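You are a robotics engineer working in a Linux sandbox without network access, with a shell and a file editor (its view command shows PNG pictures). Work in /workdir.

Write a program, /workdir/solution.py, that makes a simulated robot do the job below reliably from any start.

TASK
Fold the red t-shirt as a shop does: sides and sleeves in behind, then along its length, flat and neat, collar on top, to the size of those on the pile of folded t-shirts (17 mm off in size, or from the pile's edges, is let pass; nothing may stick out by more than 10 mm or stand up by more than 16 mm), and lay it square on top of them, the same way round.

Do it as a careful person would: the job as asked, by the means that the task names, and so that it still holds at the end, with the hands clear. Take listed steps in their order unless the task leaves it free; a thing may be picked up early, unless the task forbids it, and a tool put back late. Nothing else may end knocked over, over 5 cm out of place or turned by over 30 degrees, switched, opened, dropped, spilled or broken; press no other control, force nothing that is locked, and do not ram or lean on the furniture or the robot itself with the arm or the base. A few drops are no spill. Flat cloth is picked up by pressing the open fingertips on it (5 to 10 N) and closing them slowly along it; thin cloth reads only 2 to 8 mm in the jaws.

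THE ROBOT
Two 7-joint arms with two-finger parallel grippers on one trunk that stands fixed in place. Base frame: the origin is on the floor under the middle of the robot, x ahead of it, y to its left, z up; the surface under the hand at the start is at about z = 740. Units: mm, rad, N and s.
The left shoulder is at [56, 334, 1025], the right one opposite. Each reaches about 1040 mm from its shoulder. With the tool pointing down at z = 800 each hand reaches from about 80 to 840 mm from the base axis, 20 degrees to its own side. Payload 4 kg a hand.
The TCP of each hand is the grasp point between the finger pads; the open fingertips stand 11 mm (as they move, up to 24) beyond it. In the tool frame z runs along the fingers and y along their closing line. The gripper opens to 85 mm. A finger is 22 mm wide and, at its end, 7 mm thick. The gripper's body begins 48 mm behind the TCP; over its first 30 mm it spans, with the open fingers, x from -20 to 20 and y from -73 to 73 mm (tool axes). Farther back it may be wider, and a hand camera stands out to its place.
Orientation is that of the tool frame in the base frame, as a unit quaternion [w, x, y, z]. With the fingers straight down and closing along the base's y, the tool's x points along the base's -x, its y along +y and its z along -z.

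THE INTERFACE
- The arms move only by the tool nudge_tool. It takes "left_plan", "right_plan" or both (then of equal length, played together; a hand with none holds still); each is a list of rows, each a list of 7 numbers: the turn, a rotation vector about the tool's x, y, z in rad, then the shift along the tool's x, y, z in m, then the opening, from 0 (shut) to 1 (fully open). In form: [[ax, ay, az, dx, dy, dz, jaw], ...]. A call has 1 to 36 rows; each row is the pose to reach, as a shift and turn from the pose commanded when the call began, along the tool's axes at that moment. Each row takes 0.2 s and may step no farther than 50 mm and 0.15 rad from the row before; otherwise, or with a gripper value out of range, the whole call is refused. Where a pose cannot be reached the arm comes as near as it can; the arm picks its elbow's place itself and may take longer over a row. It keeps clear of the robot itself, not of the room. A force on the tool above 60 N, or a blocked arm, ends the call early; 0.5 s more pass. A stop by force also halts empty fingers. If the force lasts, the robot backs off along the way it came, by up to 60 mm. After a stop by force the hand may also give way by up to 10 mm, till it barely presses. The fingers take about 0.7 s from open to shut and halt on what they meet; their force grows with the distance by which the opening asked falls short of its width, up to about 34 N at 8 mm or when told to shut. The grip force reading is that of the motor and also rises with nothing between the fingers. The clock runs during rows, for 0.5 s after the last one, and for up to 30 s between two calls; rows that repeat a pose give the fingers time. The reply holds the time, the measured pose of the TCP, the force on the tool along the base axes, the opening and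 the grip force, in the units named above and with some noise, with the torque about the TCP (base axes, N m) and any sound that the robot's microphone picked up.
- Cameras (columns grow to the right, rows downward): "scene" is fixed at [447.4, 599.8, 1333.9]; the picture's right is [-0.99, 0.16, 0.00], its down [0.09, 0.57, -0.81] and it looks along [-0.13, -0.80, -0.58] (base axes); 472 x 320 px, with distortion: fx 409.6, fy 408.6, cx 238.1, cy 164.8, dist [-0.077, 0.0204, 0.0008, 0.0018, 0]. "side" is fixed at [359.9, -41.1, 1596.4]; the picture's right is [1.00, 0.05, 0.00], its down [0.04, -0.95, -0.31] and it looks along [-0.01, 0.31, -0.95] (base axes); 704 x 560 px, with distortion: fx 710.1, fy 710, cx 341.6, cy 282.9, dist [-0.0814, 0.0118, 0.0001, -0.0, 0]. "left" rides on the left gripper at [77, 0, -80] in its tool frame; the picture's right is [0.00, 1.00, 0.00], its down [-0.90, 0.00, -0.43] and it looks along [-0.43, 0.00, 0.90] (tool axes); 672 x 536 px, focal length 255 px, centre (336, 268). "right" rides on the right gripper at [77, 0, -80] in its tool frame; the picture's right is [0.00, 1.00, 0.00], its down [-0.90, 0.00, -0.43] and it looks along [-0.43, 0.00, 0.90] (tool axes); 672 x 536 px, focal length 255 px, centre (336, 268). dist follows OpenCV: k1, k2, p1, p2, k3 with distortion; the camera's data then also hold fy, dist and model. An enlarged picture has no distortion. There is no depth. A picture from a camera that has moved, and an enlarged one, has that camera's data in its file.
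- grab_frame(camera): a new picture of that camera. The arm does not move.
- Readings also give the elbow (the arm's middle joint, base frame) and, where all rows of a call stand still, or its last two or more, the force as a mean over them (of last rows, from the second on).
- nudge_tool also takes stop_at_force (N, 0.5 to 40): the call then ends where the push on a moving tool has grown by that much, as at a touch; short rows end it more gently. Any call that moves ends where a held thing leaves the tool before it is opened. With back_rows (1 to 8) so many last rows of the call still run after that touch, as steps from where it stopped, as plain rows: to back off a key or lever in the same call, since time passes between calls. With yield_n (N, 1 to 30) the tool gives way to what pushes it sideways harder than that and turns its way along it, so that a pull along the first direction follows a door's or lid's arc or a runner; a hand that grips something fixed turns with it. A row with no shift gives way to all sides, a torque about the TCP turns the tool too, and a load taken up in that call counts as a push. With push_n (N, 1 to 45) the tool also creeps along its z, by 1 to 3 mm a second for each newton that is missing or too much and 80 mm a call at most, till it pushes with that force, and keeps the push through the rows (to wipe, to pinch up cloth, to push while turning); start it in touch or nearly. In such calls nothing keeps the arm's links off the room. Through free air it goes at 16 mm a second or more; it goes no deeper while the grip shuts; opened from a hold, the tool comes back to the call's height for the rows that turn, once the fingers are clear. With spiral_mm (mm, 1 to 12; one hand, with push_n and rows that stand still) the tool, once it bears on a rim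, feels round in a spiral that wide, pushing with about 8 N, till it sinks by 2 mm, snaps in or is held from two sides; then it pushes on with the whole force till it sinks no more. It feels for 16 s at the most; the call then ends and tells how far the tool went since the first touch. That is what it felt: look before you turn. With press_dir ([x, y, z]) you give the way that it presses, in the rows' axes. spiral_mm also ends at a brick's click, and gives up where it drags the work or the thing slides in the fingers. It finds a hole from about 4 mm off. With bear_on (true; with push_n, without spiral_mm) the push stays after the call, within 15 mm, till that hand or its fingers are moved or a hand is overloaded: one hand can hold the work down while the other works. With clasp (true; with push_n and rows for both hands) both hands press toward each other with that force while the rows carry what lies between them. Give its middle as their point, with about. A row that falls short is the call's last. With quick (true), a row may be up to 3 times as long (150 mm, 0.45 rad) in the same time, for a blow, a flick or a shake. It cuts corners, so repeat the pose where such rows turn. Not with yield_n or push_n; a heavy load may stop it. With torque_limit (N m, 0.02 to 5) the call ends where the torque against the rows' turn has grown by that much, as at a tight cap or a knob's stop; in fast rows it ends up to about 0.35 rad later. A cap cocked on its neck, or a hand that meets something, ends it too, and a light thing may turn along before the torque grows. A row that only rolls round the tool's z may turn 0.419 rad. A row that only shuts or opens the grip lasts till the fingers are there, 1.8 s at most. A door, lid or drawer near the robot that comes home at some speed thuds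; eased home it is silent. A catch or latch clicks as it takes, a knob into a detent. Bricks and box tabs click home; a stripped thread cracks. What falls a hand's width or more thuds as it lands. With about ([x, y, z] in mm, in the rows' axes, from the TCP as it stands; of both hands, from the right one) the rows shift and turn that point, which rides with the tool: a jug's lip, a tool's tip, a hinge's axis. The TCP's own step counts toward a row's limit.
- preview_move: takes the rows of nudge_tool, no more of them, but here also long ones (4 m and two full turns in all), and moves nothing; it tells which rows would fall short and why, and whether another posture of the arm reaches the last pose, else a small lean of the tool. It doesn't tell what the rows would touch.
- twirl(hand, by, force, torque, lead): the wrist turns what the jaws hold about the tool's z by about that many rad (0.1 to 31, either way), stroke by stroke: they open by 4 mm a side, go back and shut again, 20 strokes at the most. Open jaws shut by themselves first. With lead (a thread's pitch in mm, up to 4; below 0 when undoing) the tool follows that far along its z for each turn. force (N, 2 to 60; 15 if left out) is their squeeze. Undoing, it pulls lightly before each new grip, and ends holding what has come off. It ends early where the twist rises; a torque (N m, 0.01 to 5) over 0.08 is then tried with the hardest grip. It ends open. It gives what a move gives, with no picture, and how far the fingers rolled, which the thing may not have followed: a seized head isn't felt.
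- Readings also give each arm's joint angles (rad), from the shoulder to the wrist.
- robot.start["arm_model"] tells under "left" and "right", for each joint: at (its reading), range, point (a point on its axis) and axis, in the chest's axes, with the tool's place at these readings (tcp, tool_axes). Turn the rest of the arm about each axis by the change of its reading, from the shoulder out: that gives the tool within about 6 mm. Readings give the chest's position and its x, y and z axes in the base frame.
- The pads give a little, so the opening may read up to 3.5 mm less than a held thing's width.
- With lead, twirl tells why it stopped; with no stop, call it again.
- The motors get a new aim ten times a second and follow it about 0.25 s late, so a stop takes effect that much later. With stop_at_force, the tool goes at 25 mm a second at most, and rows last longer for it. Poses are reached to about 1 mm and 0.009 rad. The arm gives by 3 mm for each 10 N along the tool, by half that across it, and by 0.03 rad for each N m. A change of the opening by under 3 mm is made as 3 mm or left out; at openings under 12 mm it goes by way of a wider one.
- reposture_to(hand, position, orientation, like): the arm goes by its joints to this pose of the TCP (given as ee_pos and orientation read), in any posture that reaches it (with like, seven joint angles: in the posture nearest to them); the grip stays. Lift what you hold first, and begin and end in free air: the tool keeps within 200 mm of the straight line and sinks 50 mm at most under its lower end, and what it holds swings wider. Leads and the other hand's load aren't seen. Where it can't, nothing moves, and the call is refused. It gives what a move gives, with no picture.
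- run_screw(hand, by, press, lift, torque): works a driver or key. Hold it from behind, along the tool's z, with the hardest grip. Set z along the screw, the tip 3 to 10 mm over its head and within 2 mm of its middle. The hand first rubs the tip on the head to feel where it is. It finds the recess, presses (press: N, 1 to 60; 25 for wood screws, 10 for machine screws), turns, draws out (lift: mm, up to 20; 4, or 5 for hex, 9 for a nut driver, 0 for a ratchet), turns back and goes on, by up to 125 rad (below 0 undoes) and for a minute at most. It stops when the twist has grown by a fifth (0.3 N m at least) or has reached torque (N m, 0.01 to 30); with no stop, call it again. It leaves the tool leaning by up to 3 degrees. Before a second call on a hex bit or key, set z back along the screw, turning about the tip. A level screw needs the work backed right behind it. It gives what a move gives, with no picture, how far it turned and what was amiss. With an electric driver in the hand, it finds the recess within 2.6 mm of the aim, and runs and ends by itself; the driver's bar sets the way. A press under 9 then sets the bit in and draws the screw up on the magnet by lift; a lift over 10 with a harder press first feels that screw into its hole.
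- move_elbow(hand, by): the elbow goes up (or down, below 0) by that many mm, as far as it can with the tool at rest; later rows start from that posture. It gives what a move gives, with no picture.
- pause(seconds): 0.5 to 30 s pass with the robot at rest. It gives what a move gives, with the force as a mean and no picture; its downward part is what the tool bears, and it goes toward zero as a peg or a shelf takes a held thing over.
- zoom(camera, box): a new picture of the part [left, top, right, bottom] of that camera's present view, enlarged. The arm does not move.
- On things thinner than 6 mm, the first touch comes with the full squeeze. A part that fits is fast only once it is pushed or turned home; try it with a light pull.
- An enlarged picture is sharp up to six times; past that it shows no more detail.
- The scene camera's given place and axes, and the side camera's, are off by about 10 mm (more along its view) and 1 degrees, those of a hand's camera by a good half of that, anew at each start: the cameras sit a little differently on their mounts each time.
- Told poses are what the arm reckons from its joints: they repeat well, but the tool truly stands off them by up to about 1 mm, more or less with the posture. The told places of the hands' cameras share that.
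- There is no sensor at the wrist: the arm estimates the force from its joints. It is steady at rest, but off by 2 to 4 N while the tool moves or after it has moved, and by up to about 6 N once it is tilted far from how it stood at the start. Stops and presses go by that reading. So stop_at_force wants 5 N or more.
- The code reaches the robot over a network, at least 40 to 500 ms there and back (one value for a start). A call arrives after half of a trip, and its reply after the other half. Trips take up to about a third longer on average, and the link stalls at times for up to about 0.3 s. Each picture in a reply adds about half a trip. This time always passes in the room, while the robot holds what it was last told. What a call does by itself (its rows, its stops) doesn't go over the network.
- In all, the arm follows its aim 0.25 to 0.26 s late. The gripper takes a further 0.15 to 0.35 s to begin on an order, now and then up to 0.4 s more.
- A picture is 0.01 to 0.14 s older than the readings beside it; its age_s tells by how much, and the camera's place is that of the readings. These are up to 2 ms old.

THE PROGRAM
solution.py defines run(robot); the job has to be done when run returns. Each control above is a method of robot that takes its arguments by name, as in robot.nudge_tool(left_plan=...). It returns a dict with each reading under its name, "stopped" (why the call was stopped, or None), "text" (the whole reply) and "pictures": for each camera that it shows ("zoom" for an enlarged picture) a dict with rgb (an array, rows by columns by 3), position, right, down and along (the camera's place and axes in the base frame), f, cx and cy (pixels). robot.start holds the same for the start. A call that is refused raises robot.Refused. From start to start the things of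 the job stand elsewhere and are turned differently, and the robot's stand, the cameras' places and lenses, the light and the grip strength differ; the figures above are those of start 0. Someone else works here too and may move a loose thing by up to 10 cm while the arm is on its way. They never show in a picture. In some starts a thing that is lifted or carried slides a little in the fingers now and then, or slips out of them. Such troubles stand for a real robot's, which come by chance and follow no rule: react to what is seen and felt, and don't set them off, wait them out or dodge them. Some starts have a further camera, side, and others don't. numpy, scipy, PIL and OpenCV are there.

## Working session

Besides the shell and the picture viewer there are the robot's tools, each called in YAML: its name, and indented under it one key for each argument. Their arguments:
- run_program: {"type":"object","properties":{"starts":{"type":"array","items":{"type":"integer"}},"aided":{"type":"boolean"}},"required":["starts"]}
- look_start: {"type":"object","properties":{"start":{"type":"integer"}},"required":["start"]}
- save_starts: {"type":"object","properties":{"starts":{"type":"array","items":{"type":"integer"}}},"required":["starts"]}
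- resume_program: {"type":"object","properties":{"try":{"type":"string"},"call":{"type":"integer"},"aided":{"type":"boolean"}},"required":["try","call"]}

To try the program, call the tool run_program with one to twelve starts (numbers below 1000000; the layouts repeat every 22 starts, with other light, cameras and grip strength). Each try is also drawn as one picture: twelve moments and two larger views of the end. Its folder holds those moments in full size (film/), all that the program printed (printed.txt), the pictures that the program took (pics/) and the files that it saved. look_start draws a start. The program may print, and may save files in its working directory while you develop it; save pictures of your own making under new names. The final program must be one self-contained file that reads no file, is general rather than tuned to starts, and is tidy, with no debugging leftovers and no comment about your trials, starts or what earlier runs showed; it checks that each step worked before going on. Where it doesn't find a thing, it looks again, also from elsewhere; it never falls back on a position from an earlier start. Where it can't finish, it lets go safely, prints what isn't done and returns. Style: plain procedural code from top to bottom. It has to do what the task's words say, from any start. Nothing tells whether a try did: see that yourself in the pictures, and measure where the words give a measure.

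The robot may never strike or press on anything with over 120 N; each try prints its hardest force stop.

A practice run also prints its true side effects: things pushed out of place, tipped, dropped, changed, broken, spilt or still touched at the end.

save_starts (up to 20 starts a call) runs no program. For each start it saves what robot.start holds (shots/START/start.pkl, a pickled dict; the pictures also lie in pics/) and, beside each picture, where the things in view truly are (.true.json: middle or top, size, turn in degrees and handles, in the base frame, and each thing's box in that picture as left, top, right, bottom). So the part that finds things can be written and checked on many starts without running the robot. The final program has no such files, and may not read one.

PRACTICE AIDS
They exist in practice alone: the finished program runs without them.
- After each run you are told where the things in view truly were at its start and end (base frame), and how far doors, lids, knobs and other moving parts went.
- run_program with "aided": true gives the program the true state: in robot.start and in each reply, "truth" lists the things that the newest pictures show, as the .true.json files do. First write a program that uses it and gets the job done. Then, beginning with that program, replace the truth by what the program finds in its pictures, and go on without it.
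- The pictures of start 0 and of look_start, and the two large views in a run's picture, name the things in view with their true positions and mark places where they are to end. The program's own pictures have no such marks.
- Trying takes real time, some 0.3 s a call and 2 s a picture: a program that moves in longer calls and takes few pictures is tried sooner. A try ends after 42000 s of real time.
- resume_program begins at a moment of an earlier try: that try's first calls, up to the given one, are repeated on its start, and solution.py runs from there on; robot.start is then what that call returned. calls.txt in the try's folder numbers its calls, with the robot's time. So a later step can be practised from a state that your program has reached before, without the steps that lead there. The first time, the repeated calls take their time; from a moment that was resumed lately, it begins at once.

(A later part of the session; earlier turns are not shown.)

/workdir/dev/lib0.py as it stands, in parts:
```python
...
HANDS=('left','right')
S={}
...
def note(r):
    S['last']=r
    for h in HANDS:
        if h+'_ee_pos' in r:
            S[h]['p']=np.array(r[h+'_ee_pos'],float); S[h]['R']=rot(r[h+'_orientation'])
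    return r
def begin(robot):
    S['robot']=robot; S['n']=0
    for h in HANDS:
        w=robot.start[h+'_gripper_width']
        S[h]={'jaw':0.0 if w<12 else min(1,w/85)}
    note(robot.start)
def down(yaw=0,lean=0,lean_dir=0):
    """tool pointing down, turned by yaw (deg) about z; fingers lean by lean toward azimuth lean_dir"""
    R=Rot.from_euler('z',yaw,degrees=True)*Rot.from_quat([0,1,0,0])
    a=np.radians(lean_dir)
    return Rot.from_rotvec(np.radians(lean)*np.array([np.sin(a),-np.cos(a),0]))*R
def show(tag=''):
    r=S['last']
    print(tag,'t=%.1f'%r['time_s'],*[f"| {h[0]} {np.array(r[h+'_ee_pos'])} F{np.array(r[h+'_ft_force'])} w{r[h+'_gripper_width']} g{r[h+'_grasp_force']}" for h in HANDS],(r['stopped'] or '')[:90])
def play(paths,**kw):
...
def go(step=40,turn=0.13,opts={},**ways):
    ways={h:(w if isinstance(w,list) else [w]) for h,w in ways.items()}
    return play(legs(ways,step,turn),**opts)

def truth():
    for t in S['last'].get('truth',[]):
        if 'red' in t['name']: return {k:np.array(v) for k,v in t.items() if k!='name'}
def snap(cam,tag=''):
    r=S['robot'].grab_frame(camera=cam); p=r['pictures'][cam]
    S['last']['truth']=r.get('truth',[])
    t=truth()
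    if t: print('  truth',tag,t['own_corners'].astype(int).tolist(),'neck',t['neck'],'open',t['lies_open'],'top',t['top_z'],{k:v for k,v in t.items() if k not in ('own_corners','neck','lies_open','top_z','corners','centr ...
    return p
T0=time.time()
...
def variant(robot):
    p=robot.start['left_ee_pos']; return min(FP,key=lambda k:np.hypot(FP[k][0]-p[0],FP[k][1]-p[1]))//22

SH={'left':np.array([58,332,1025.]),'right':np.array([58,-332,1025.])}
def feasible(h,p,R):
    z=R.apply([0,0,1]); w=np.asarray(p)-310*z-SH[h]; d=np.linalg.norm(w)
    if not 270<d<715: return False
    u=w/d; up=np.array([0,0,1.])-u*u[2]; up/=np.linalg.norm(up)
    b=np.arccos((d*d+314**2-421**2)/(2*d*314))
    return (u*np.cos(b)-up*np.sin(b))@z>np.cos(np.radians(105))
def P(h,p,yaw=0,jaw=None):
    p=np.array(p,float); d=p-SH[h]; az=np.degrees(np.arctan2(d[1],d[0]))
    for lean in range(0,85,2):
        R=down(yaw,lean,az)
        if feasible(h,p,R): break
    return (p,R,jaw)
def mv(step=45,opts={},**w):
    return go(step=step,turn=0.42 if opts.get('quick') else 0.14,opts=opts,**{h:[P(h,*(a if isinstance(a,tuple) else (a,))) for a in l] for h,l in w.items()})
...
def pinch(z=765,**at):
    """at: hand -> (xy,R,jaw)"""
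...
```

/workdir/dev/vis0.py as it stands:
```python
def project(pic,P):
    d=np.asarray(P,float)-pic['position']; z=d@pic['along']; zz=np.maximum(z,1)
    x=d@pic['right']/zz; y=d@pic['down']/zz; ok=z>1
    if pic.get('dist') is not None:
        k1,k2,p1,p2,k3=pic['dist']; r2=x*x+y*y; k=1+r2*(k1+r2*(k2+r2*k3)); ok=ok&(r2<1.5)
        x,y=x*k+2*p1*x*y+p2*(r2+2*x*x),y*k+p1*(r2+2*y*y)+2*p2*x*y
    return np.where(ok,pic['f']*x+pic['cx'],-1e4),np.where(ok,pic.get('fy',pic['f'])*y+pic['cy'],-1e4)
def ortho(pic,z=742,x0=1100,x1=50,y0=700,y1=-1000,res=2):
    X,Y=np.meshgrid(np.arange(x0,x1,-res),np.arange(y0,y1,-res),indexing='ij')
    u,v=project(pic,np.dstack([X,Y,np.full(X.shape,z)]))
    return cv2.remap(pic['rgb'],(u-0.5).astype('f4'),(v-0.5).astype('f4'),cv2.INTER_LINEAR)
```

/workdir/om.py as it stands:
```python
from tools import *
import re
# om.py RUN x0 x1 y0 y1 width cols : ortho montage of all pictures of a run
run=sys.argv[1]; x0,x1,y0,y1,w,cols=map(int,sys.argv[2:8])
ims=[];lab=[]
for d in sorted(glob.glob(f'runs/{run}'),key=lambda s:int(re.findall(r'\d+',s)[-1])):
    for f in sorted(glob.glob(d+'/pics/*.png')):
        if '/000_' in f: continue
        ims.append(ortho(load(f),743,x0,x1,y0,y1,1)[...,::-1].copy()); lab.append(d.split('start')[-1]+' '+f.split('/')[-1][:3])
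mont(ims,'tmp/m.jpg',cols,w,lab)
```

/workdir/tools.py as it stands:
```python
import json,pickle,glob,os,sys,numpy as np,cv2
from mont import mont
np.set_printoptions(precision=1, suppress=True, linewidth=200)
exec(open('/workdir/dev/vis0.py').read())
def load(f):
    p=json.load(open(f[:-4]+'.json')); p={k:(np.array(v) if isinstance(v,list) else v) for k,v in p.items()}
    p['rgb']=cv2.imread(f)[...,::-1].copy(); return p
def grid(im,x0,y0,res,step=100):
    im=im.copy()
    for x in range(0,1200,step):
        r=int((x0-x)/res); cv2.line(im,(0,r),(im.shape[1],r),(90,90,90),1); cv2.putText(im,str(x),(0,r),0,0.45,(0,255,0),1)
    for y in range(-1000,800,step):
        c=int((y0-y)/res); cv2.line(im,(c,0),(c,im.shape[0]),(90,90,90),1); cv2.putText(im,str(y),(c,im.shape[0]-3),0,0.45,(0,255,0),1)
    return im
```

View /workdir/tmp/m.jpg

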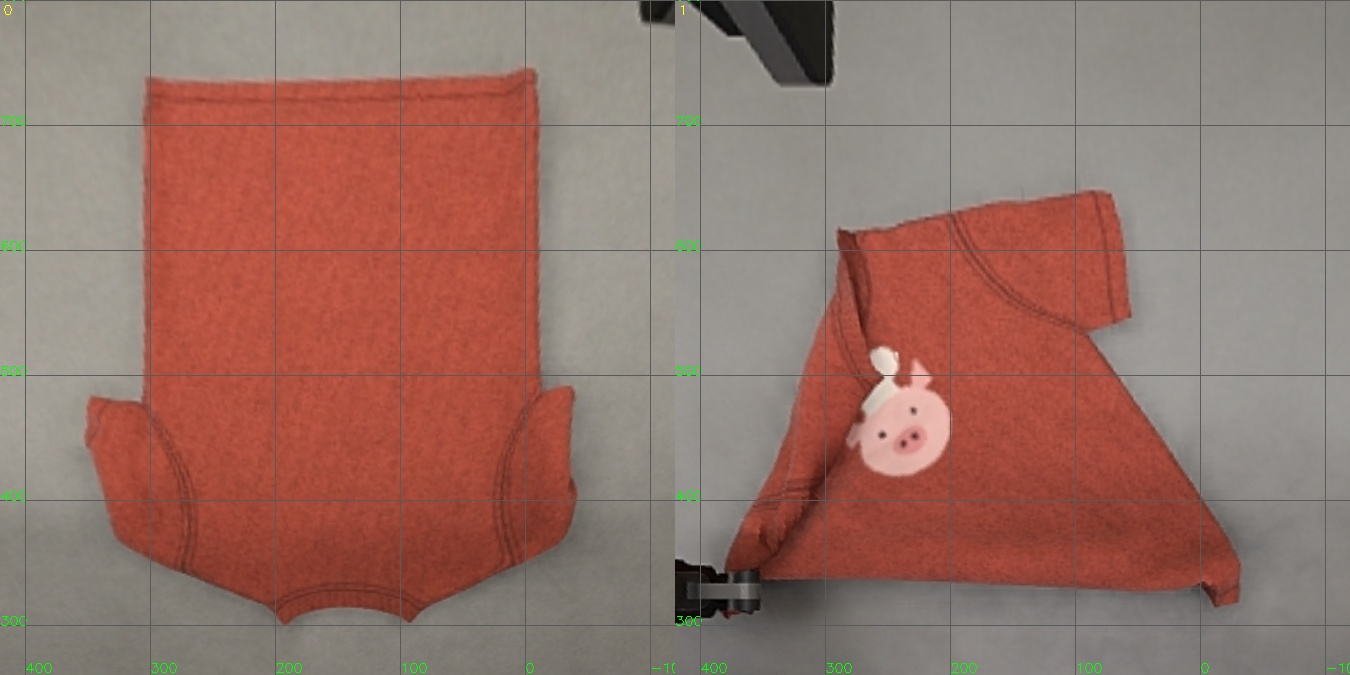

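```bash
cd /workdir; python3 - <<'E'
s=open('dev/lib0.py').read()
s=s.replace('''    for lean in range(0,85,2):
        R=down(yaw,lean,az)
        if feasible(h,p,R): break
''','''    for lean in sorted(range(-40,75,2),key=abs):
        R=down(yaw,lean,az)
        if feasible(h,p,R): break
    else: print('INFEASIBLE',h,p); R=down(yaw)
''')
s=s.replace("R=Rot.from_euler('z',yaw,degrees=True)*Rot.from_quat([0,1,0,0])","R=Rot.from_euler('z',yaw,degrees=True)*Rot.from_quat([1,0,0,0])")
s+='''
def unit(v): return np.asarray(v,float)/np.linalg.norm(v)
def repost(h,p,yaw=0,lean=None):
    p,R,_=P(h,p,yaw)
    if lean is not None: R=down(yaw,lean,0)
    z=R.apply([0,0,1]); w=p-310*z-SH[h]; d=np.linalg.norm(w); az=np.arctan2(w[1],w[0]); s=1 if h=='right' else -1
    q4=np.arccos((d*d-421**2-314**2)/(2*421*314)); q2=np.arccos(w[2]/d)-np.arccos((d*d+421**2-314**2)/(2*d*421))
    like=[s*az,q2,0,q4,0,np.arccos(z[2])-q2-q4,s*(np.radians(yaw)-az)]
    q=R.as_quat(); r=note(S['robot'].reposture_to(hand=h,position=p.tolist(),orientation=[q[3],*q[:3]],like=[float(a) for a in like]))
    print('repost',h,np.round(like,2).tolist(),r[h+'_joint angles'],r['time_s'])
def joints():
    r=S['last']; print('   q',r['left_joint angles'],r['right_joint angles'])
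def zoomon(h,c,half,tag=''):
    p,R=S[h]['p'],S[h]['R']
    pic=dict(position=p+R.apply([77,0,-80]),right=R.apply([0,1,0]),down=R.apply([-.902,0,-.4315]),along=R.apply([-.4315,0,.902]),f=254.7,cx=336,cy=268)
    u,v=project(pic,[[c[0]+a*half,c[1]+b*half,745] for a in (-1,1) for b in (-1,1)])
    r=S['robot'].zoom(camera=h,box=[int(max(0,u.min())),int(max(0,v.min())),int(min(672,u.max())),int(min(536,v.max()))])
    S['last']['truth']=r.get('truth',[]); t=truth()
    if t: print('  truth',tag,{k:np.round(v,2).tolist() for k,v in t.items() if k!='box'},'real %.0f'%(time.time()-T0))
'''
open('dev/lib0.py','w').write(s)
E
cat > mk.sh <<'E'
#!/bin/bash
cat dev/lib0.py dev/vis0.py dev/$1.py > solution.py; python3 -m py_compile solution.py; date
E
chmod +x mk.sh
cat > dev/e5.py <<'E'
def fold1(h,a,b,yaw=0,j=0.4,endlean=0,zend=775,k=0.85):
    a,b=np.array(a,float),np.array(b,float)
    pinch(**{h:(a,down(yaw),j)})
    r=np.linalg.norm(b-a)/2; az=np.degrees(np.arctan2(*(a-b)[::-1])); n=max(8,int(r*3/25))
    path=[]
    for t in np.linspace(0,np.pi,n+1)[1:]:
        xy=(a+b)/2+(a-b)/2*np.cos(t)
        path.append((np.array([*xy,767+k*r*np.sin(t)+(zend-767)*t/np.pi]),down(yaw,endlean*t/np.pi,az),0))
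    p,R,_=path[-1]
    path+=[(p,R,0),(p,R,0.3)]+[(p-R.apply([0,0,d]),R,0.3) for d in (15,50,95)]
    play({h:path}); show('folded')
def look(h,tag):
    go(step=120,turn=0.42,opts=Q,**{h:([430,156,1130],down(0,15,0),1.0)}); zoomon(h,[520,156],260,tag); joints()
def run(robot):
    begin(robot)
    repost('left',[400,450,1050]); repost('right',[400,-200,1050])
    fold1('left',[470,345],[470,157])
    look('left','a')
    mv(120,Q,left=[[400,450,1050]],right=[[500,-50,950]])
    fold1('right',[540,4],[540,120])
    look('right','b')
E
./mk.sh e5
```

```text
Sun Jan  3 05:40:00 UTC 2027
```

resume_program:
  try: "008_start198"
  call: 22
  aided: true

```text
start 198: the program ran to its end; ended at 104 s after 13 calls; force stops 0; side effects: none; picture: runs/009_start198/film.png
truly, at the start (base frame, mm): red t-shirt middle [438.0, 69.0, 762.0], its own corners (two of the hem, then the upper outer ends) [[389.0, 51.0, 745.0], [405.0, 64.0, 742.0], [487.0, 21.0, 741.0], [338.0, 126.0, 741.0]], the middle of its top edge [475.0, 122.0, 742.0], 23% lying open; folded teal t-shirt middle [531.0, -301.0, 771.0], turned -65.0 degrees; folded yellow t-shirt middle [538.0, -295.0, 750.0], turned -68.0 degrees
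truly, at the end (base frame, mm): red t-shirt middle [511.0, 143.0, 749.0], its own corners (two of the hem, then the upper outer ends) [[682.0, 300.0, 742.0], [686.0, 4.0, 749.0], [465.0, 43.0, 741.0], [468.0, 206.0, 753.0]], the middle of its top edge [313.0, 156.0, 742.0], 60% lying open
repost left [-0.33, 0.14, 0.0, 1.69, 0.0, 1.31, 0.33] [-0.398, 0.14, -0.065, 1.695, 0.01, 1.311, 0.332] 72.5
repost right [0.37, 0.15, 0.0, 1.68, 0.0, 1.31, -0.37] [0.4, 0.14, 0.044, 1.695, -0.003, 1.304, -0.358] 80.5
pinch t=84.7 | l [471.8 345.  766.3] F[-1.  -3.   3.9] w4.0 g21.6 | r [ 400.3 -200.2 1050.1] F[-0.7  0.4  0.2] w85.2 g0.1 
folded t=89.6 | l [469.1 157.1 868.6] F[-0.6 -2.   1.4] w26.0 g0.0 | r [ 400.3 -200.2 1050.1] F[-1.6  1.4 -0.9] w85.2 g0.0 
  truth a {'centre': [508.0, 138.0, 748.0], 'corners': [[297.0, 215.0, 743.0], [367.0, -18.0, 749.0], [732.0, 7.0, 749.0], [685.0, 304.0, 742.0]], 'top_z': 784.0, 'own_corners': [[685.0, 304.0, 742.0], [732.0, 7.0, 749.0], [432.0, -3.0, 741.0], [464.0, 215.0, 753.0]], 'lies_open': 0.72, 'neck': [310.0, 162.0, 742.0]} real 873
   q [0.49, 0.056, -0.044, 1.564, 0.133, 1.293, -0.55] [0.4, 0.141, 0.042, 1.693, -0.002, 1.304, -0.358]
pinch t=98.4 | l [ 400.   448.6 1052. ] F[ 0.2 -2.1  1.5] w85.2 g0.0 | r [539.4   4.8 766.1] F[-1.7  1.5  3.4] w2.0 g21.9 
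folded t=102.2 | l [ 400.1  448.6 1052. ] F[ 0.7 -2.6  1.3] w85.2 g0.1 | r [540.5 119.5 868.3] F[-0.7  0.7  0. ] w25.2 g0.0 
  truth b {'centre': [511.0, 143.0, 749.0], 'corners': [[301.0, 210.0, 743.0], [339.0, 49.0, 753.0], [686.0, 4.0, 749.0], [693.0, 289.0, 744.0]], 'top_z': 784.0, 'own_corners': [[682.0, 300.0, 742.0], [686.0, 4.0, 749.0], [465.0, 43.0, 741.0], [468.0, 206.0, 753.0]], 'lies_open': 0.6, 'neck': [313.0, 156.0, 742.0]} real 912
   q [-0.021, 0.131, 0.361, 1.707, -0.044, 1.312, 0.393] [1.059, 0.663, 0.093, 0.677, 0.162, 1.656, -0.967]
```

```bash
cd /workdir; ls runs/009_start198/pics; cat runs/009_start198/calls.txt | tail -14| tr '\n' ';'; python3 om.py '009_*' 780 260 416 -104 520 3
```

```text
032_right.json
032_right.png
042_zoom.json
042_zoom.png
050_zoom.json
050_zoom.png
22 63.8 s grab_frame;23 72.5 s reposture_to;24 80.5 s reposture_to;25 81.7 s nudge_tool;26 84.7 s nudge_tool;27 89.6 s nudge_tool;28 90.9 s nudge_tool;29 91.0 s zoom;30 93.5 s nudge_tool;31 95.8 s nudge_tool;32 98.4 s nudge_tool;33 102.2 s nudge_tool;34 103.5 s nudge_tool;35 103.6 s zoom;
```

View /workdir/tmp/m.jpg

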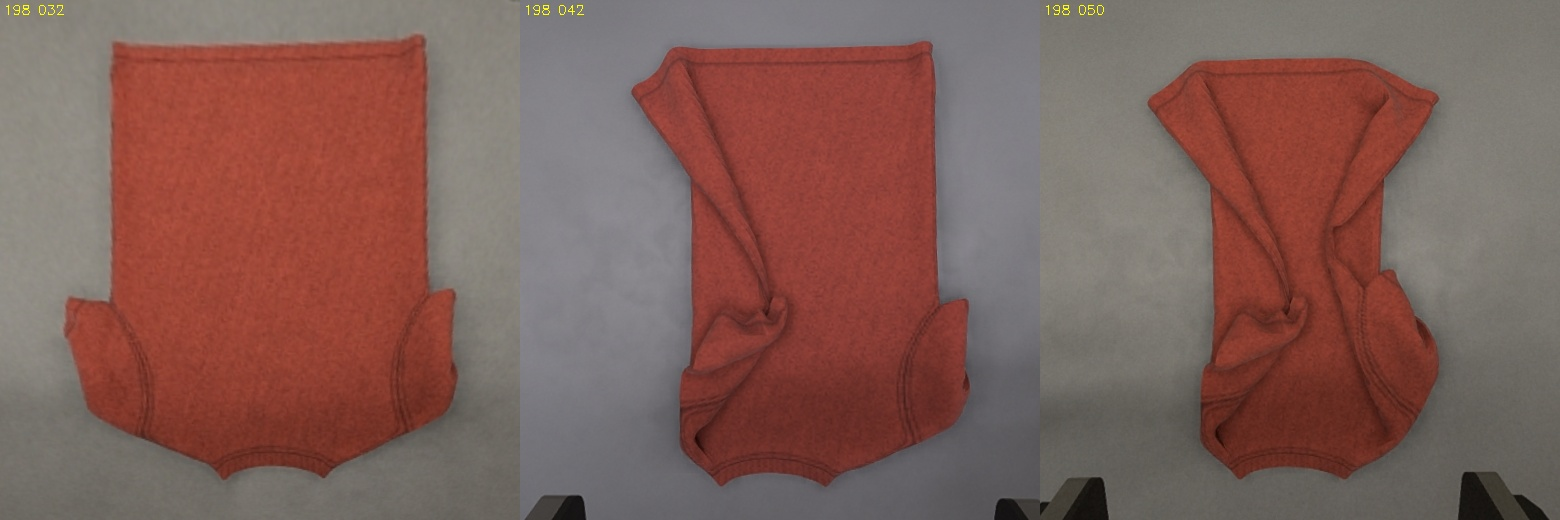

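```bash
cd /workdir; cat >> dev/lib0.py <<'E'
def arc(a,b,yaw,n,endlean,zend,k,startlean=0,z0=767):
    a,b=np.array(a,float),np.array(b,float)
    r=np.linalg.norm(b-a)/2; az=np.degrees(np.arctan2(*(a-b)[::-1])); path=[]
    for t in np.linspace(0,np.pi,n+1)[1:]:
        xy=(a+b)/2+(a-b)/2*np.cos(t)
        path.append((np.array([*xy,z0+k*r*np.sin(t)+(zend-z0)*t/np.pi]),down(yaw,startlean+(endlean-startlean)*t/np.pi,az),0))
    return path
def tipfix(path):
    return [(p+[0,0,-24]-R.apply([0,0,24]),R,j) for p,R,j in path]
def release(path,j=0.3):
    p,R,_=path[-1]
    return path+[(p,R,0),(p,R,j)]+[(p-R.apply([0,0,d]),R,j) for d in (12,30,70)]
E
cat > dev/e6.py <<'E'
def fold2(j=0.4,k=0.85,**w):
    pinch(**{h:(a,down(0),j) for h,(a,b,e) in w.items()}); joints()
    play({h:release(tipfix(arc(a,b,0,12,e,777,k))) for h,(a,b,e) in w.items()}); show('folded'); joints()
def look(tag):
    mv(120,Q,left=[[500,450,1000]],right=[[450,-150,1000]])
    go(step=120,turn=0.42,opts=Q,right=([480,156,1100],down(0,15,0),1.0)); zoomon('right',[520,156],260,tag); joints()
def run(robot):
    begin(robot)
    repost('left',[550,400,950]); repost('right',[500,-100,950])
    fold2(left=([720,303],[720,197],30),right=([420,330],[420,170],45))
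    look('a')
    mv(120,Q,left=[[500,450,1000],[420,150,900]],right=[[600,-100,950],[720,0,880]])
    fold2(right=([720,12],[720,112],0),left=([420,-20],[420,144],45))
    look('b')
E
./mk.sh e6
```

```text
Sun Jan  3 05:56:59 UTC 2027
```

resume_program:
  try: "008_start198"
  call: 22
  aided: true

```text
start 198: the program crashed; ended at 88 s after 5 calls; force stops 0; side effects: none; picture: runs/010_start198/film.png
truly, at the start (base frame, mm): red t-shirt middle [438.0, 69.0, 762.0], its own corners (two of the hem, then the upper outer ends) [[389.0, 51.0, 745.0], [405.0, 64.0, 742.0], [487.0, 21.0, 741.0], [338.0, 126.0, 741.0]], the middle of its top edge [475.0, 122.0, 742.0], 23% lying open; folded teal t-shirt middle [531.0, -301.0, 771.0], turned -65.0 degrees; folded yellow t-shirt middle [538.0, -295.0, 750.0], turned -68.0 degrees
truly, at the end (base frame, mm): red t-shirt middle [509.0, 159.0, 745.0], its own corners (two of the hem, then the upper outer ends) [[733.0, 315.0, 742.0], [736.0, 0.0, 748.0], [432.0, -3.0, 741.0], [416.0, 318.0, 741.0]], the middle of its top edge [309.0, 154.0, 742.0], 94% lying open
repost left [-0.14, 0.52, 0.0, 1.47, 0.0, 1.15, 0.14] [-0.141, 0.522, 0.003, 1.475, 0.0, 1.148, 0.15] 73.0
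repost right [0.48, 0.53, 0.0, 1.46, 0.0, 1.15, -0.48] [0.48, 0.524, 0.007, 1.475, -0.005, 1.143, -0.473] 81.4
SHORT right 38 ['right hand out of reach, approached as far as the arm can: row 5 (row 5: joint 4 at its end (1 is at the shoulder); short by 39.0 mm and 0.0 rad)', "left joints allow a turn about the tool's z of: [3.491, -0.175]", "right joints allow a turn about the tool's z of: [1.92, -4.014]"]
SHORT left 50 ['right hand out of reach, approached as far as the arm can: row 1 (row 1: joint 4 at its end (1 is at the shoulder); short by 22.0 mm and 0.0 rad)', "left joints allow a turn about the tool's z of: [3.491, -0.349]", "right joints allow a turn about the tool's z of: [1.92, -4.014]"]
SHORT right 79 ['right hand out of reach, approached as far as the arm can: row 1 (row 1: joint 4 at its end (1 is at the shoulder); short by 22.0 mm and 0.0 rad)', "left joints allow a turn about the tool's z of: [3.491, -0.349]", "right joints allow a turn about the tool's z of: [1.92, -4.014]"]
pinch t=87.9 | l [720.  302.4 814.9] F[-1.5 -1.3  1.8] w34.4 g0.2 | r [423.8 300.6 837.9] F[-1.1 -0.4  0. ] w34.0 g0.1 
   q [-0.08, 1.077, -0.333, 0.867, 0.309, 1.232, -0.185] [1.047, 1.393, 0.061, 0.021, -0.058, 1.717, -1.047]
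Traceback (most recent call last):
  File "solution.py", line 153, in run
    fold2(left=([720,303],[720,197],30),right=([420,330],[420,170],45))
    ~~~~~^^^^^^^^^^^^^^^^^^^^^^^^^^^^^^^^^^^^^^^^^^^^^^^^^^^^^^^^^^^^^^
  File "solution.py", line 146, in fold2
    play({h:release(tipfix(arc(a,b,0,12,e,777,k))) for h,(a,b,e) in w.items()}); show('folded'); joints()
    ~~~~^^^^^^^^^^^^^^^^^^^^^^^^^^^^^^^^^^^^^^^^^^^^^^^^^^^^^^^^^^^^^^^^^^^^^^^
  File "solution.py", line 36, in play
    r=note(S['robot'].nudge_tool(**args,**kw))
           ~~~~~~~~~~~~~~~~~~~~~^^^^^^^^^^^^^
Refused: row 1 steps farther than a row can; nothing moved
```

```bash
cd /workdir; python3 om.py '010_*' 780 260 416 -104 520 3
```

```text
(no output)
```

View /workdir/tmp/m.jpg

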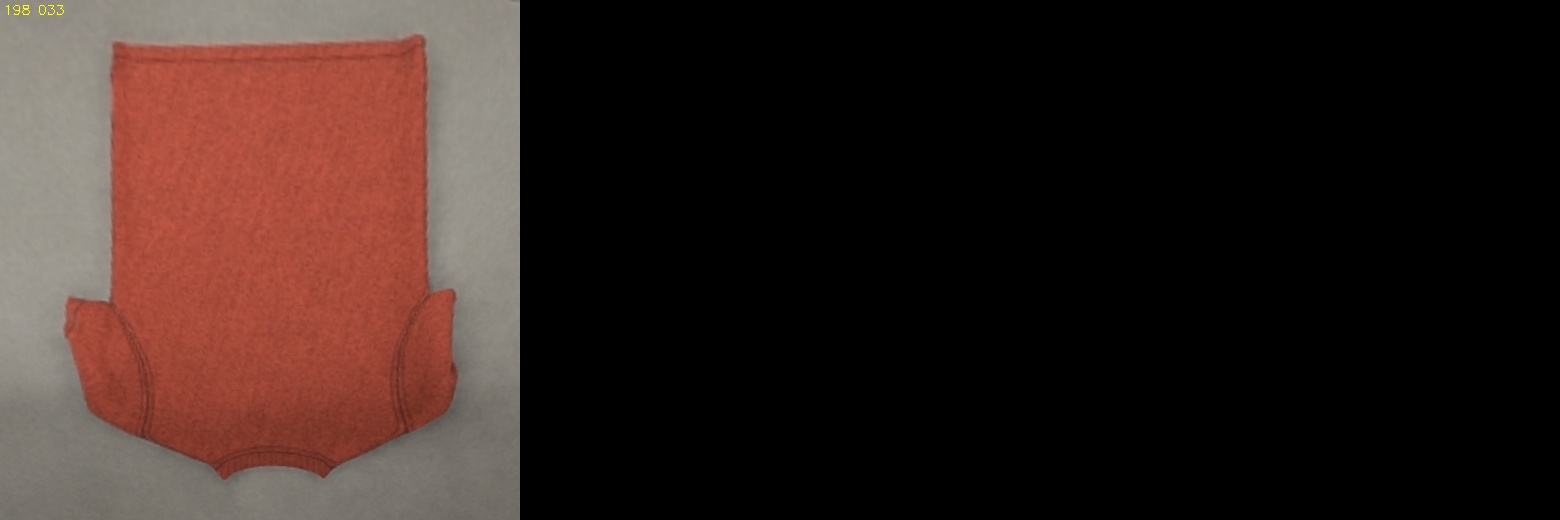

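```bash
cd /workdir; cat > dev/e7.py <<'E'
def look(tag,c=(520,130),half=300):
    mv(120,Q,left=[([450,480,1000],S.get('yl',0))],right=[([450,-100,1000],S.get('yr',0)/2)])
    go(step=120,turn=0.42,opts=Q,right=([c[0]-50,c[1]-30,1150],down(0,16,20),1.0)); zoomon('right',c,half,tag)
def letgo():
    play({h:[(S[h]['p'],S[h]['R'],0.4)]+[(S[h]['p']+[0,0,d],S[h]['R'],0.4) for d in (30,75)] for h in HANDS})
def main(robot):
    begin(robot); v=variant(robot); print('variant',v,time.ctime())
    j=0.35
    repost('right',[500,-300,1000]); repost('left',[450,150,950])
    pinch(left=([340,100],down(0),j))
    mv(48,{},left=[[400,60,1000],[480,-50,1230],[480,-50,1230],[480,-50,1190],[480,380,790]],right=[[500,-300,1000]]*4+[[420,0,1100]]); snap('right','one')
    c=truth()['own_corners']
    q=c[1][:2]+unit(S['left']['p'][:2]-c[1][:2])*12
    w=np.linalg.norm(q-S['left']['p'][:2])/2+15
    pinch(right=(q,down(0),j))
    d=np.array([.866,-.5]); e=np.array([.5,.866]); c1=np.array([630,130]); c0=c1-340*d
    path=lambda s:[([480,160+s*w,1080],0),([*(c0+s*w*e),1090],-30),([*(c0+s*w*e),1090],-30),([*(c1+s*w*e),785],-30)]
    mv(70,Q,left=path(1),right=path(-1)); show('diag'); joints()
    letgo(); look('diag')
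    t=truth(); c=t['own_corners'][:,:2]
    # frame of side B
    u=unit(c[2]-c[1]); n=np.array([-u[1],u[0]]); n*=-np.sign(n@(t['centre'][:2]-c[1]))
    a=np.arctan2(92,340); et=-(u*np.cos(a)-n*np.sin(a)); es=n*np.cos(a)+u*np.sin(a)
    cp=np.array([(232,108),(214,138),(190,85)][v%3]); hp=np.array([147,420])
    qc=c[2]+(cp[0]-249)*es+(cp[1]-97)*et; qh=c[1]+(hp[0]-157)*es+(hp[1]-437)*et
    psi=np.degrees(np.arctan2(-et[1],-et[0]))-90; print('psi',psi)
    mv(120,Q,left=[([*qc,950],psi+90)],right=[([*qh,950],psi-90)])
    pinch(left=(qc,down(psi+90),0.4),right=(qh,down(psi-90),0.4)); joints()
    span=hp[1]-cp[1]+[0,15][(v//3)%2]; flat=v<6
    yr=-90; xf=400; A={'left':cp[0]-92,'right':hp[0]-92}; Y={'left':yr+span,'right':yr}; W={'left':90,'right':-90}
    S['yl'],S['yr']=90,-90
    th=np.radians(8 if flat else 25)
    mv(48,{},**{h:[([560,Y[h],1080+A[h]],W[h]),([740,Y[h],1130+A[h]],W[h]),([765,Y[h],1125+A[h]],W[h]),([770,Y[h],1110+A[h]],W[h]),([560,Y[h],890+A[h]*0.8],W[h]),([xf-A[h]*np.cos(th),Y[h],767+A[h]*np.sin(th)],W[h])] for h in HANDS}); show('laid'); joints()
    if flat: letgo()
    else:
        el=[0,40][v%2]
        play({h:release(tipfix([(np.array([xf-A[h]*np.cos(t),Y[h],767+0.9*A[h]*np.sin(t)+10*t/np.pi]),down(W[h],el*(t-th)/(np.pi-th),180),0) for t in np.linspace(th,np.pi,11)[1:]])) for h in HANDS})
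    look('side',(500,100),280)
def run(robot):
    try: main(robot)
    except Exception: import traceback; traceback.print_exc(file=__import__('sys').stdout)
    print("\n"*3000)
E
./mk.sh e7
```

```text
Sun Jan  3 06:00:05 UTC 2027
```

run_program:
  starts: [0,22,44,66,88,110,132,154,176,198,220,242]
  aided: true

```text
start 0: the program ran to its end; ended at 74 s after 21 calls; force stops 0; side effects: none; picture: runs/011_start0/film.png
truly, at the start (base frame, mm): red t-shirt middle [438.0, 69.0, 762.0], its own corners (two of the hem, then the upper outer ends) [[389.0, 51.0, 745.0], [405.0, 64.0, 742.0], [487.0, 21.0, 741.0], [338.0, 126.0, 741.0]], the middle of its top edge [475.0, 122.0, 742.0], 23% lying open; folded teal t-shirt middle [531.0, -301.0, 771.0], turned -65.0 degrees; folded yellow t-shirt middle [538.0, -295.0, 750.0], turned -68.0 degrees
truly, at the end (base frame, mm): red t-shirt middle [461.0, 107.0, 746.0], its own corners (two of the hem, then the upper outer ends) [[625.0, -85.0, 749.0], [325.0, -98.0, 753.0], [246.0, 232.0, 748.0], [693.0, 148.0, 743.0]], the middle of its top edge [479.0, 277.0, 742.0], 84% lying open

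start 22: the program ran to its end; ended at 76 s after 21 calls; force stops 0; side effects: none; picture: runs/011_start22/film.png
truly, at the start (base frame, mm): red t-shirt middle [438.0, 69.0, 762.0], its own corners (two of the hem, then the upper outer ends) [[389.0, 51.0, 745.0], [405.0, 64.0, 742.0], [487.0, 21.0, 741.0], [338.0, 126.0, 741.0]], the middle of its top edge [475.0, 122.0, 742.0], 23% lying open; folded teal t-shirt middle [531.0, -301.0, 771.0], turned -65.0 degrees; folded yellow t-shirt middle [538.0, -295.0, 750.0], turned -68.0 degrees
truly, at the end (base frame, mm): red t-shirt middle [472.0, 102.0, 746.0], its own corners (two of the hem, then the upper outer ends) [[615.0, -104.0, 742.0], [323.0, -104.0, 746.0], [262.0, 220.0, 741.0], [718.0, 155.0, 757.0]], the middle of its top edge [499.0, 271.0, 742.0], 87% lying open

start 44: the program ran to its end; ended at 76 s after 21 calls; force stops 0; side effects: none; picture: runs/011_start44/film.png
truly, at the start (base frame, mm): red t-shirt middle [438.0, 69.0, 762.0], its own corners (two of the hem, then the upper outer ends) [[389.0, 51.0, 745.0], [405.0, 64.0, 742.0], [487.0, 21.0, 741.0], [338.0, 127.0, 741.0]], the middle of its top edge [475.0, 123.0, 742.0], 23% lying open; folded teal t-shirt middle [531.0, -301.0, 771.0], turned -65.0 degrees; folded yellow t-shirt middle [538.0, -295.0, 750.0], turned -68.0 degrees
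truly, at the end (base frame, mm): red t-shirt middle [481.0, 125.0, 744.0], its own corners (two of the hem, then the upper outer ends) [[633.0, -93.0, 753.0], [339.0, -103.0, 758.0], [316.0, 240.0, 741.0], [722.0, 239.0, 748.0]], the middle of its top edge [471.0, 321.0, 742.0], 94% lying open

start 66: the program ran to its end; ended at 71 s after 21 calls; force stops 0; side effects: none; picture: runs/011_start66/film.png
truly, at the start (base frame, mm): red t-shirt middle [438.0, 69.0, 762.0], its own corners (two of the hem, then the upper outer ends) [[389.0, 51.0, 745.0], [405.0, 64.0, 742.0], [487.0, 21.0, 741.0], [338.0, 127.0, 741.0]], the middle of its top edge [475.0, 123.0, 742.0], 23% lying open; folded teal t-shirt middle [531.0, -301.0, 771.0], turned -65.0 degrees; folded yellow t-shirt middle [538.0, -295.0, 750.0], turned -68.0 degrees
truly, at the end (base frame, mm): red t-shirt middle [451.0, 75.0, 747.0], its own corners (two of the hem, then the upper outer ends) [[575.0, -141.0, 750.0], [315.0, -79.0, 755.0], [255.0, 234.0, 754.0], [691.0, 99.0, 741.0]], the middle of its top edge [480.0, 233.0, 742.0], 78% lying open

start 88: the program ran to its end; ended at 74 s after 21 calls; force stops 0; side effects: none; picture: runs/011_start88/film.png
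truly, at the start (base frame, mm): red t-shirt middle [438.0, 69.0, 762.0], its own corners (two of the hem, then the upper outer ends) [[389.0, 51.0, 745.0], [405.0, 64.0, 742.0], [487.0, 21.0, 741.0], [338.0, 126.0, 741.0]], the middle of its top edge [475.0, 122.0, 742.0], 23% lying open; folded teal t-shirt middle [531.0, -301.0, 771.0], turned -65.0 degrees; folded yellow t-shirt middle [538.0, -295.0, 750.0], turned -68.0 degrees
truly, at the end (base frame, mm): red t-shirt middle [561.0, 145.0, 749.0], its own corners (two of the hem, then the upper outer ends) [[471.0, 220.0, 754.0], [458.0, -8.0, 742.0], [353.0, 97.0, 742.0], [721.0, 224.0, 781.0]], the middle of its top edge [518.0, 292.0, 745.0], 51% lying open

start 110: the program ran to its end; ended at 66 s after 21 calls; force stops 0; side effects: none; picture: runs/011_start110/film.png
truly, at the start (base frame, mm): red t-shirt middle [438.0, 69.0, 762.0], its own corners (two of the hem, then the upper outer ends) [[389.0, 51.0, 745.0], [405.0, 64.0, 742.0], [487.0, 21.0, 741.0], [338.0, 127.0, 741.0]], the middle of its top edge [475.0, 123.0, 742.0], 23% lying open; folded teal t-shirt middle [531.0, -301.0, 771.0], turned -65.0 degrees; folded yellow t-shirt middle [538.0, -295.0, 750.0], turned -68.0 degrees
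truly, at the end (base frame, mm): red t-shirt middle [523.0, 226.0, 772.0], its own corners (two of the hem, then the upper outer ends) [[465.0, 275.0, 742.0], [593.0, 260.0, 745.0], [470.0, 240.0, 757.0], [524.0, 105.0, 750.0]], the middle of its top edge [477.0, 216.0, 742.0], 21% lying open

start 132: the program ran to its end; ended at 75 s after 21 calls; force stops 0; side effects: none; picture: runs/011_start132/film.png
truly, at the start (base frame, mm): red t-shirt middle [438.0, 69.0, 762.0], its own corners (two of the hem, then the upper outer ends) [[389.0, 51.0, 745.0], [405.0, 64.0, 742.0], [487.0, 21.0, 741.0], [338.0, 126.0, 741.0]], the middle of its top edge [475.0, 122.0, 742.0], 23% lying open; folded teal t-shirt middle [531.0, -301.0, 771.0], turned -65.0 degrees; folded yellow t-shirt middle [538.0, -295.0, 750.0], turned -68.0 degrees
truly, at the end (base frame, mm): red t-shirt middle [508.0, 97.0, 747.0], its own corners (two of the hem, then the upper outer ends) [[581.0, -121.0, 754.0], [463.0, -82.0, 768.0], [537.0, 222.0, 760.0], [708.0, 178.0, 745.0]], the middle of its top edge [472.0, 289.0, 742.0], 61% lying open

start 154: the program ran to its end; ended at 67 s after 21 calls; force stops 0; side effects: none; picture: runs/011_start154/film.png
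truly, at the start (base frame, mm): red t-shirt middle [438.0, 69.0, 762.0], its own corners (two of the hem, then the upper outer ends) [[389.0, 51.0, 745.0], [405.0, 64.0, 742.0], [487.0, 21.0, 741.0], [338.0, 127.0, 741.0]], the middle of its top edge [475.0, 123.0, 742.0], 23% lying open; folded teal t-shirt middle [531.0, -301.0, 771.0], turned -65.0 degrees; folded yellow t-shirt middle [538.0, -295.0, 750.0], turned -68.0 degrees
truly, at the end (base frame, mm): red t-shirt middle [509.0, 89.0, 749.0], its own corners (two of the hem, then the upper outer ends) [[599.0, -113.0, 742.0], [465.0, -98.0, 747.0], [500.0, 217.0, 769.0], [691.0, 124.0, 759.0]], the middle of its top edge [503.0, 253.0, 742.0], 53% lying open

start 176: the program ran to its end; ended at 60 s after 18 calls; force stops 0; side effects: child tee is still touched; picture: runs/011_start176/film.png
truly, at the start (base frame, mm): red t-shirt middle [438.0, 69.0, 762.0], its own corners (two of the hem, then the upper outer ends) [[389.0, 51.0, 745.0], [405.0, 64.0, 742.0], [487.0, 21.0, 741.0], [338.0, 126.0, 741.0]], the middle of its top edge [475.0, 122.0, 742.0], 23% lying open; folded teal t-shirt middle [531.0, -301.0, 771.0], turned -65.0 degrees; folded yellow t-shirt middle [538.0, -295.0, 750.0], turned -68.0 degrees
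truly, at the end (base frame, mm): red t-shirt middle [625.0, -74.0, 881.0], its own corners (two of the hem, then the upper outer ends) [[704.0, -121.0, 864.0], [636.0, -98.0, 1127.0], [538.0, 7.0, 825.0], [644.0, -175.0, 745.0]], the middle of its top edge [583.0, -62.0, 742.0], 18% lying open; folded teal t-shirt middle [531.0, -301.0, 771.0], turned -65.0 degrees

start 198: the program ran to its end; ended at 71 s after 21 calls; force stops 0; side effects: none; picture: runs/011_start198/film.png
truly, at the start (base frame, mm): red t-shirt middle [438.0, 69.0, 762.0], its own corners (two of the hem, then the upper outer ends) [[389.0, 51.0, 745.0], [405.0, 64.0, 742.0], [487.0, 21.0, 741.0], [338.0, 126.0, 741.0]], the middle of its top edge [475.0, 122.0, 742.0], 23% lying open; folded teal t-shirt middle [531.0, -301.0, 771.0], turned -65.0 degrees; folded yellow t-shirt middle [538.0, -295.0, 750.0], turned -68.0 degrees
truly, at the end (base frame, mm): red t-shirt middle [560.0, 98.0, 753.0], its own corners (two of the hem, then the upper outer ends) [[453.0, 240.0, 745.0], [402.0, -11.0, 742.0], [427.0, -17.0, 752.0], [679.0, 239.0, 747.0]], the middle of its top edge [543.0, 105.0, 742.0], 40% lying open

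start 220: the program ran to its end; ended at 73 s after 21 calls; force stops 0; side effects: none; picture: runs/011_start220/film.png
truly, at the start (base frame, mm): red t-shirt middle [438.0, 69.0, 762.0], its own corners (two of the hem, then the upper outer ends) [[389.0, 51.0, 745.0], [405.0, 64.0, 742.0], [487.0, 21.0, 741.0], [338.0, 126.0, 741.0]], the middle of its top edge [475.0, 122.0, 742.0], 23% lying open; folded teal t-shirt middle [531.0, -301.0, 771.0], turned -65.0 degrees; folded yellow t-shirt middle [538.0, -295.0, 750.0], turned -68.0 degrees
truly, at the end (base frame, mm): red t-shirt middle [513.0, 106.0, 748.0], its own corners (two of the hem, then the upper outer ends) [[615.0, -93.0, 743.0], [503.0, -99.0, 752.0], [515.0, 226.0, 780.0], [696.0, 132.0, 748.0]], the middle of its top edge [488.0, 273.0, 742.0], 53% lying open

start 242: the program ran to its end; ended at 68 s after 21 calls; force stops 0; side effects: none; picture: runs/011_start242/film.png
truly, at the start (base frame, mm): red t-shirt middle [438.0, 69.0, 762.0], its own corners (two of the hem, then the upper outer ends) [[389.0, 51.0, 745.0], [405.0, 64.0, 742.0], [487.0, 21.0, 741.0], [338.0, 127.0, 741.0]], the middle of its top edge [475.0, 123.0, 742.0], 23% lying open; folded teal t-shirt middle [531.0, -301.0, 771.0], turned -65.0 degrees; folded yellow t-shirt middle [538.0, -295.0, 750.0], turned -68.0 degrees
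truly, at the end (base frame, mm): red t-shirt middle [506.0, 110.0, 748.0], its own corners (two of the hem, then the upper outer ends) [[582.0, -98.0, 752.0], [463.0, -57.0, 758.0], [455.0, 257.0, 756.0], [693.0, 162.0, 753.0]], the middle of its top edge [496.0, 299.0, 742.0], 60% lying open
```

```bash
cd /workdir; python3 om.py '011_*' 830 190 460 -180 320 6; for s in 0 22 44 66 88 110 132 154 176 198 220 242; do echo $s; grep -h -E "SHORT|Error|Refused|INFEAS|psi" runs/011_start$s/printed.txt | cut -c1-200 | head -3; done
```

```text
0
psi 24.752531592594735
22
psi 20.050595160096037
44
psi 28.76779993966049
66
psi 25.891098026936206
SHORT left 13 ["left joints allow a turn about the tool's z of: [6.283, -2.618]", "right joints allow a turn about the tool's z of: [1.571, -6.283]"]
SHORT right 15 ["left joints allow a turn about the tool's z of: [6.283, -2.618]", "right joints allow a turn about the tool's z of: [1.571, -6.283]"]
88
psi 29.859016164923105
SHORT left 45 ['left hand out of reach, approached as far as the arm can: row 5 (row 5: the arm would meet the other arm; short by 45.0 mm and 0.227 rad)', "left joints allow a turn about the tool's z
SHORT left 22 ['left hand out of reach, approached as far as the arm can: row 2 (row 2: the arm would meet the other arm; short by 23.0 mm and 0.052 rad)', "left joints allow a turn about the tool's z
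110
psi 59.634586146404104
SHORT left 413 ["left joints allow a turn about the tool's z of: [4.887, -1.745]", "right joints allow a turn about the tool's z of: [1.571, -5.236]", 'stopped in row 9 (right hand): the held thing le
SHORT right 370 ["left joints allow a turn about the tool's z of: [4.887, -1.745]", "right joints allow a turn about the tool's z of: [1.571, -5.236]", 'stopped in row 9 (right hand): the held thing l
132
psi 21.387871531908274
154
psi 18.74597562897479
SHORT left 11 ['left hand out of reach, approached as far as the arm can: row 15 (row 15: joint 6 at its end (1 is at the shoulder); short by 10.0 mm and 0.035 rad)', "left joints allow a turn about t
176
psi 42.492378100198096
SHORT left 500 ["left joints allow a turn about the tool's z of: [4.712, -1.745]", "right joints allow a turn about the tool's z of: [1.222, -5.236]", 'stopped in row 12 (left hand): the held thing le
SHORT right 457 ["left joints allow a turn about the tool's z of: [4.712, -1.745]", "right joints allow a turn about the tool's z of: [1.222, -5.236]", 'stopped in row 12 (left hand): the held thing l
198
psi -88.35474944571891
SHORT left 156 ['left hand out of reach, approached as far as the arm can: row 6 (row 6: the arm would meet the other arm; short by 35.0 mm and 0.0 rad)', "left joints allow a turn about the tool's z 
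SHORT right 58 ['left hand out of reach, approached as far as the arm can: row 6 (row 6: the arm would meet the other arm; short by 35.0 mm and 0.0 rad)', "left joints allow a turn about the tool's z 
220
psi 16.56044583442882
242
psi 23.016242752292158
```

View /workdir/tmp/m.jpg

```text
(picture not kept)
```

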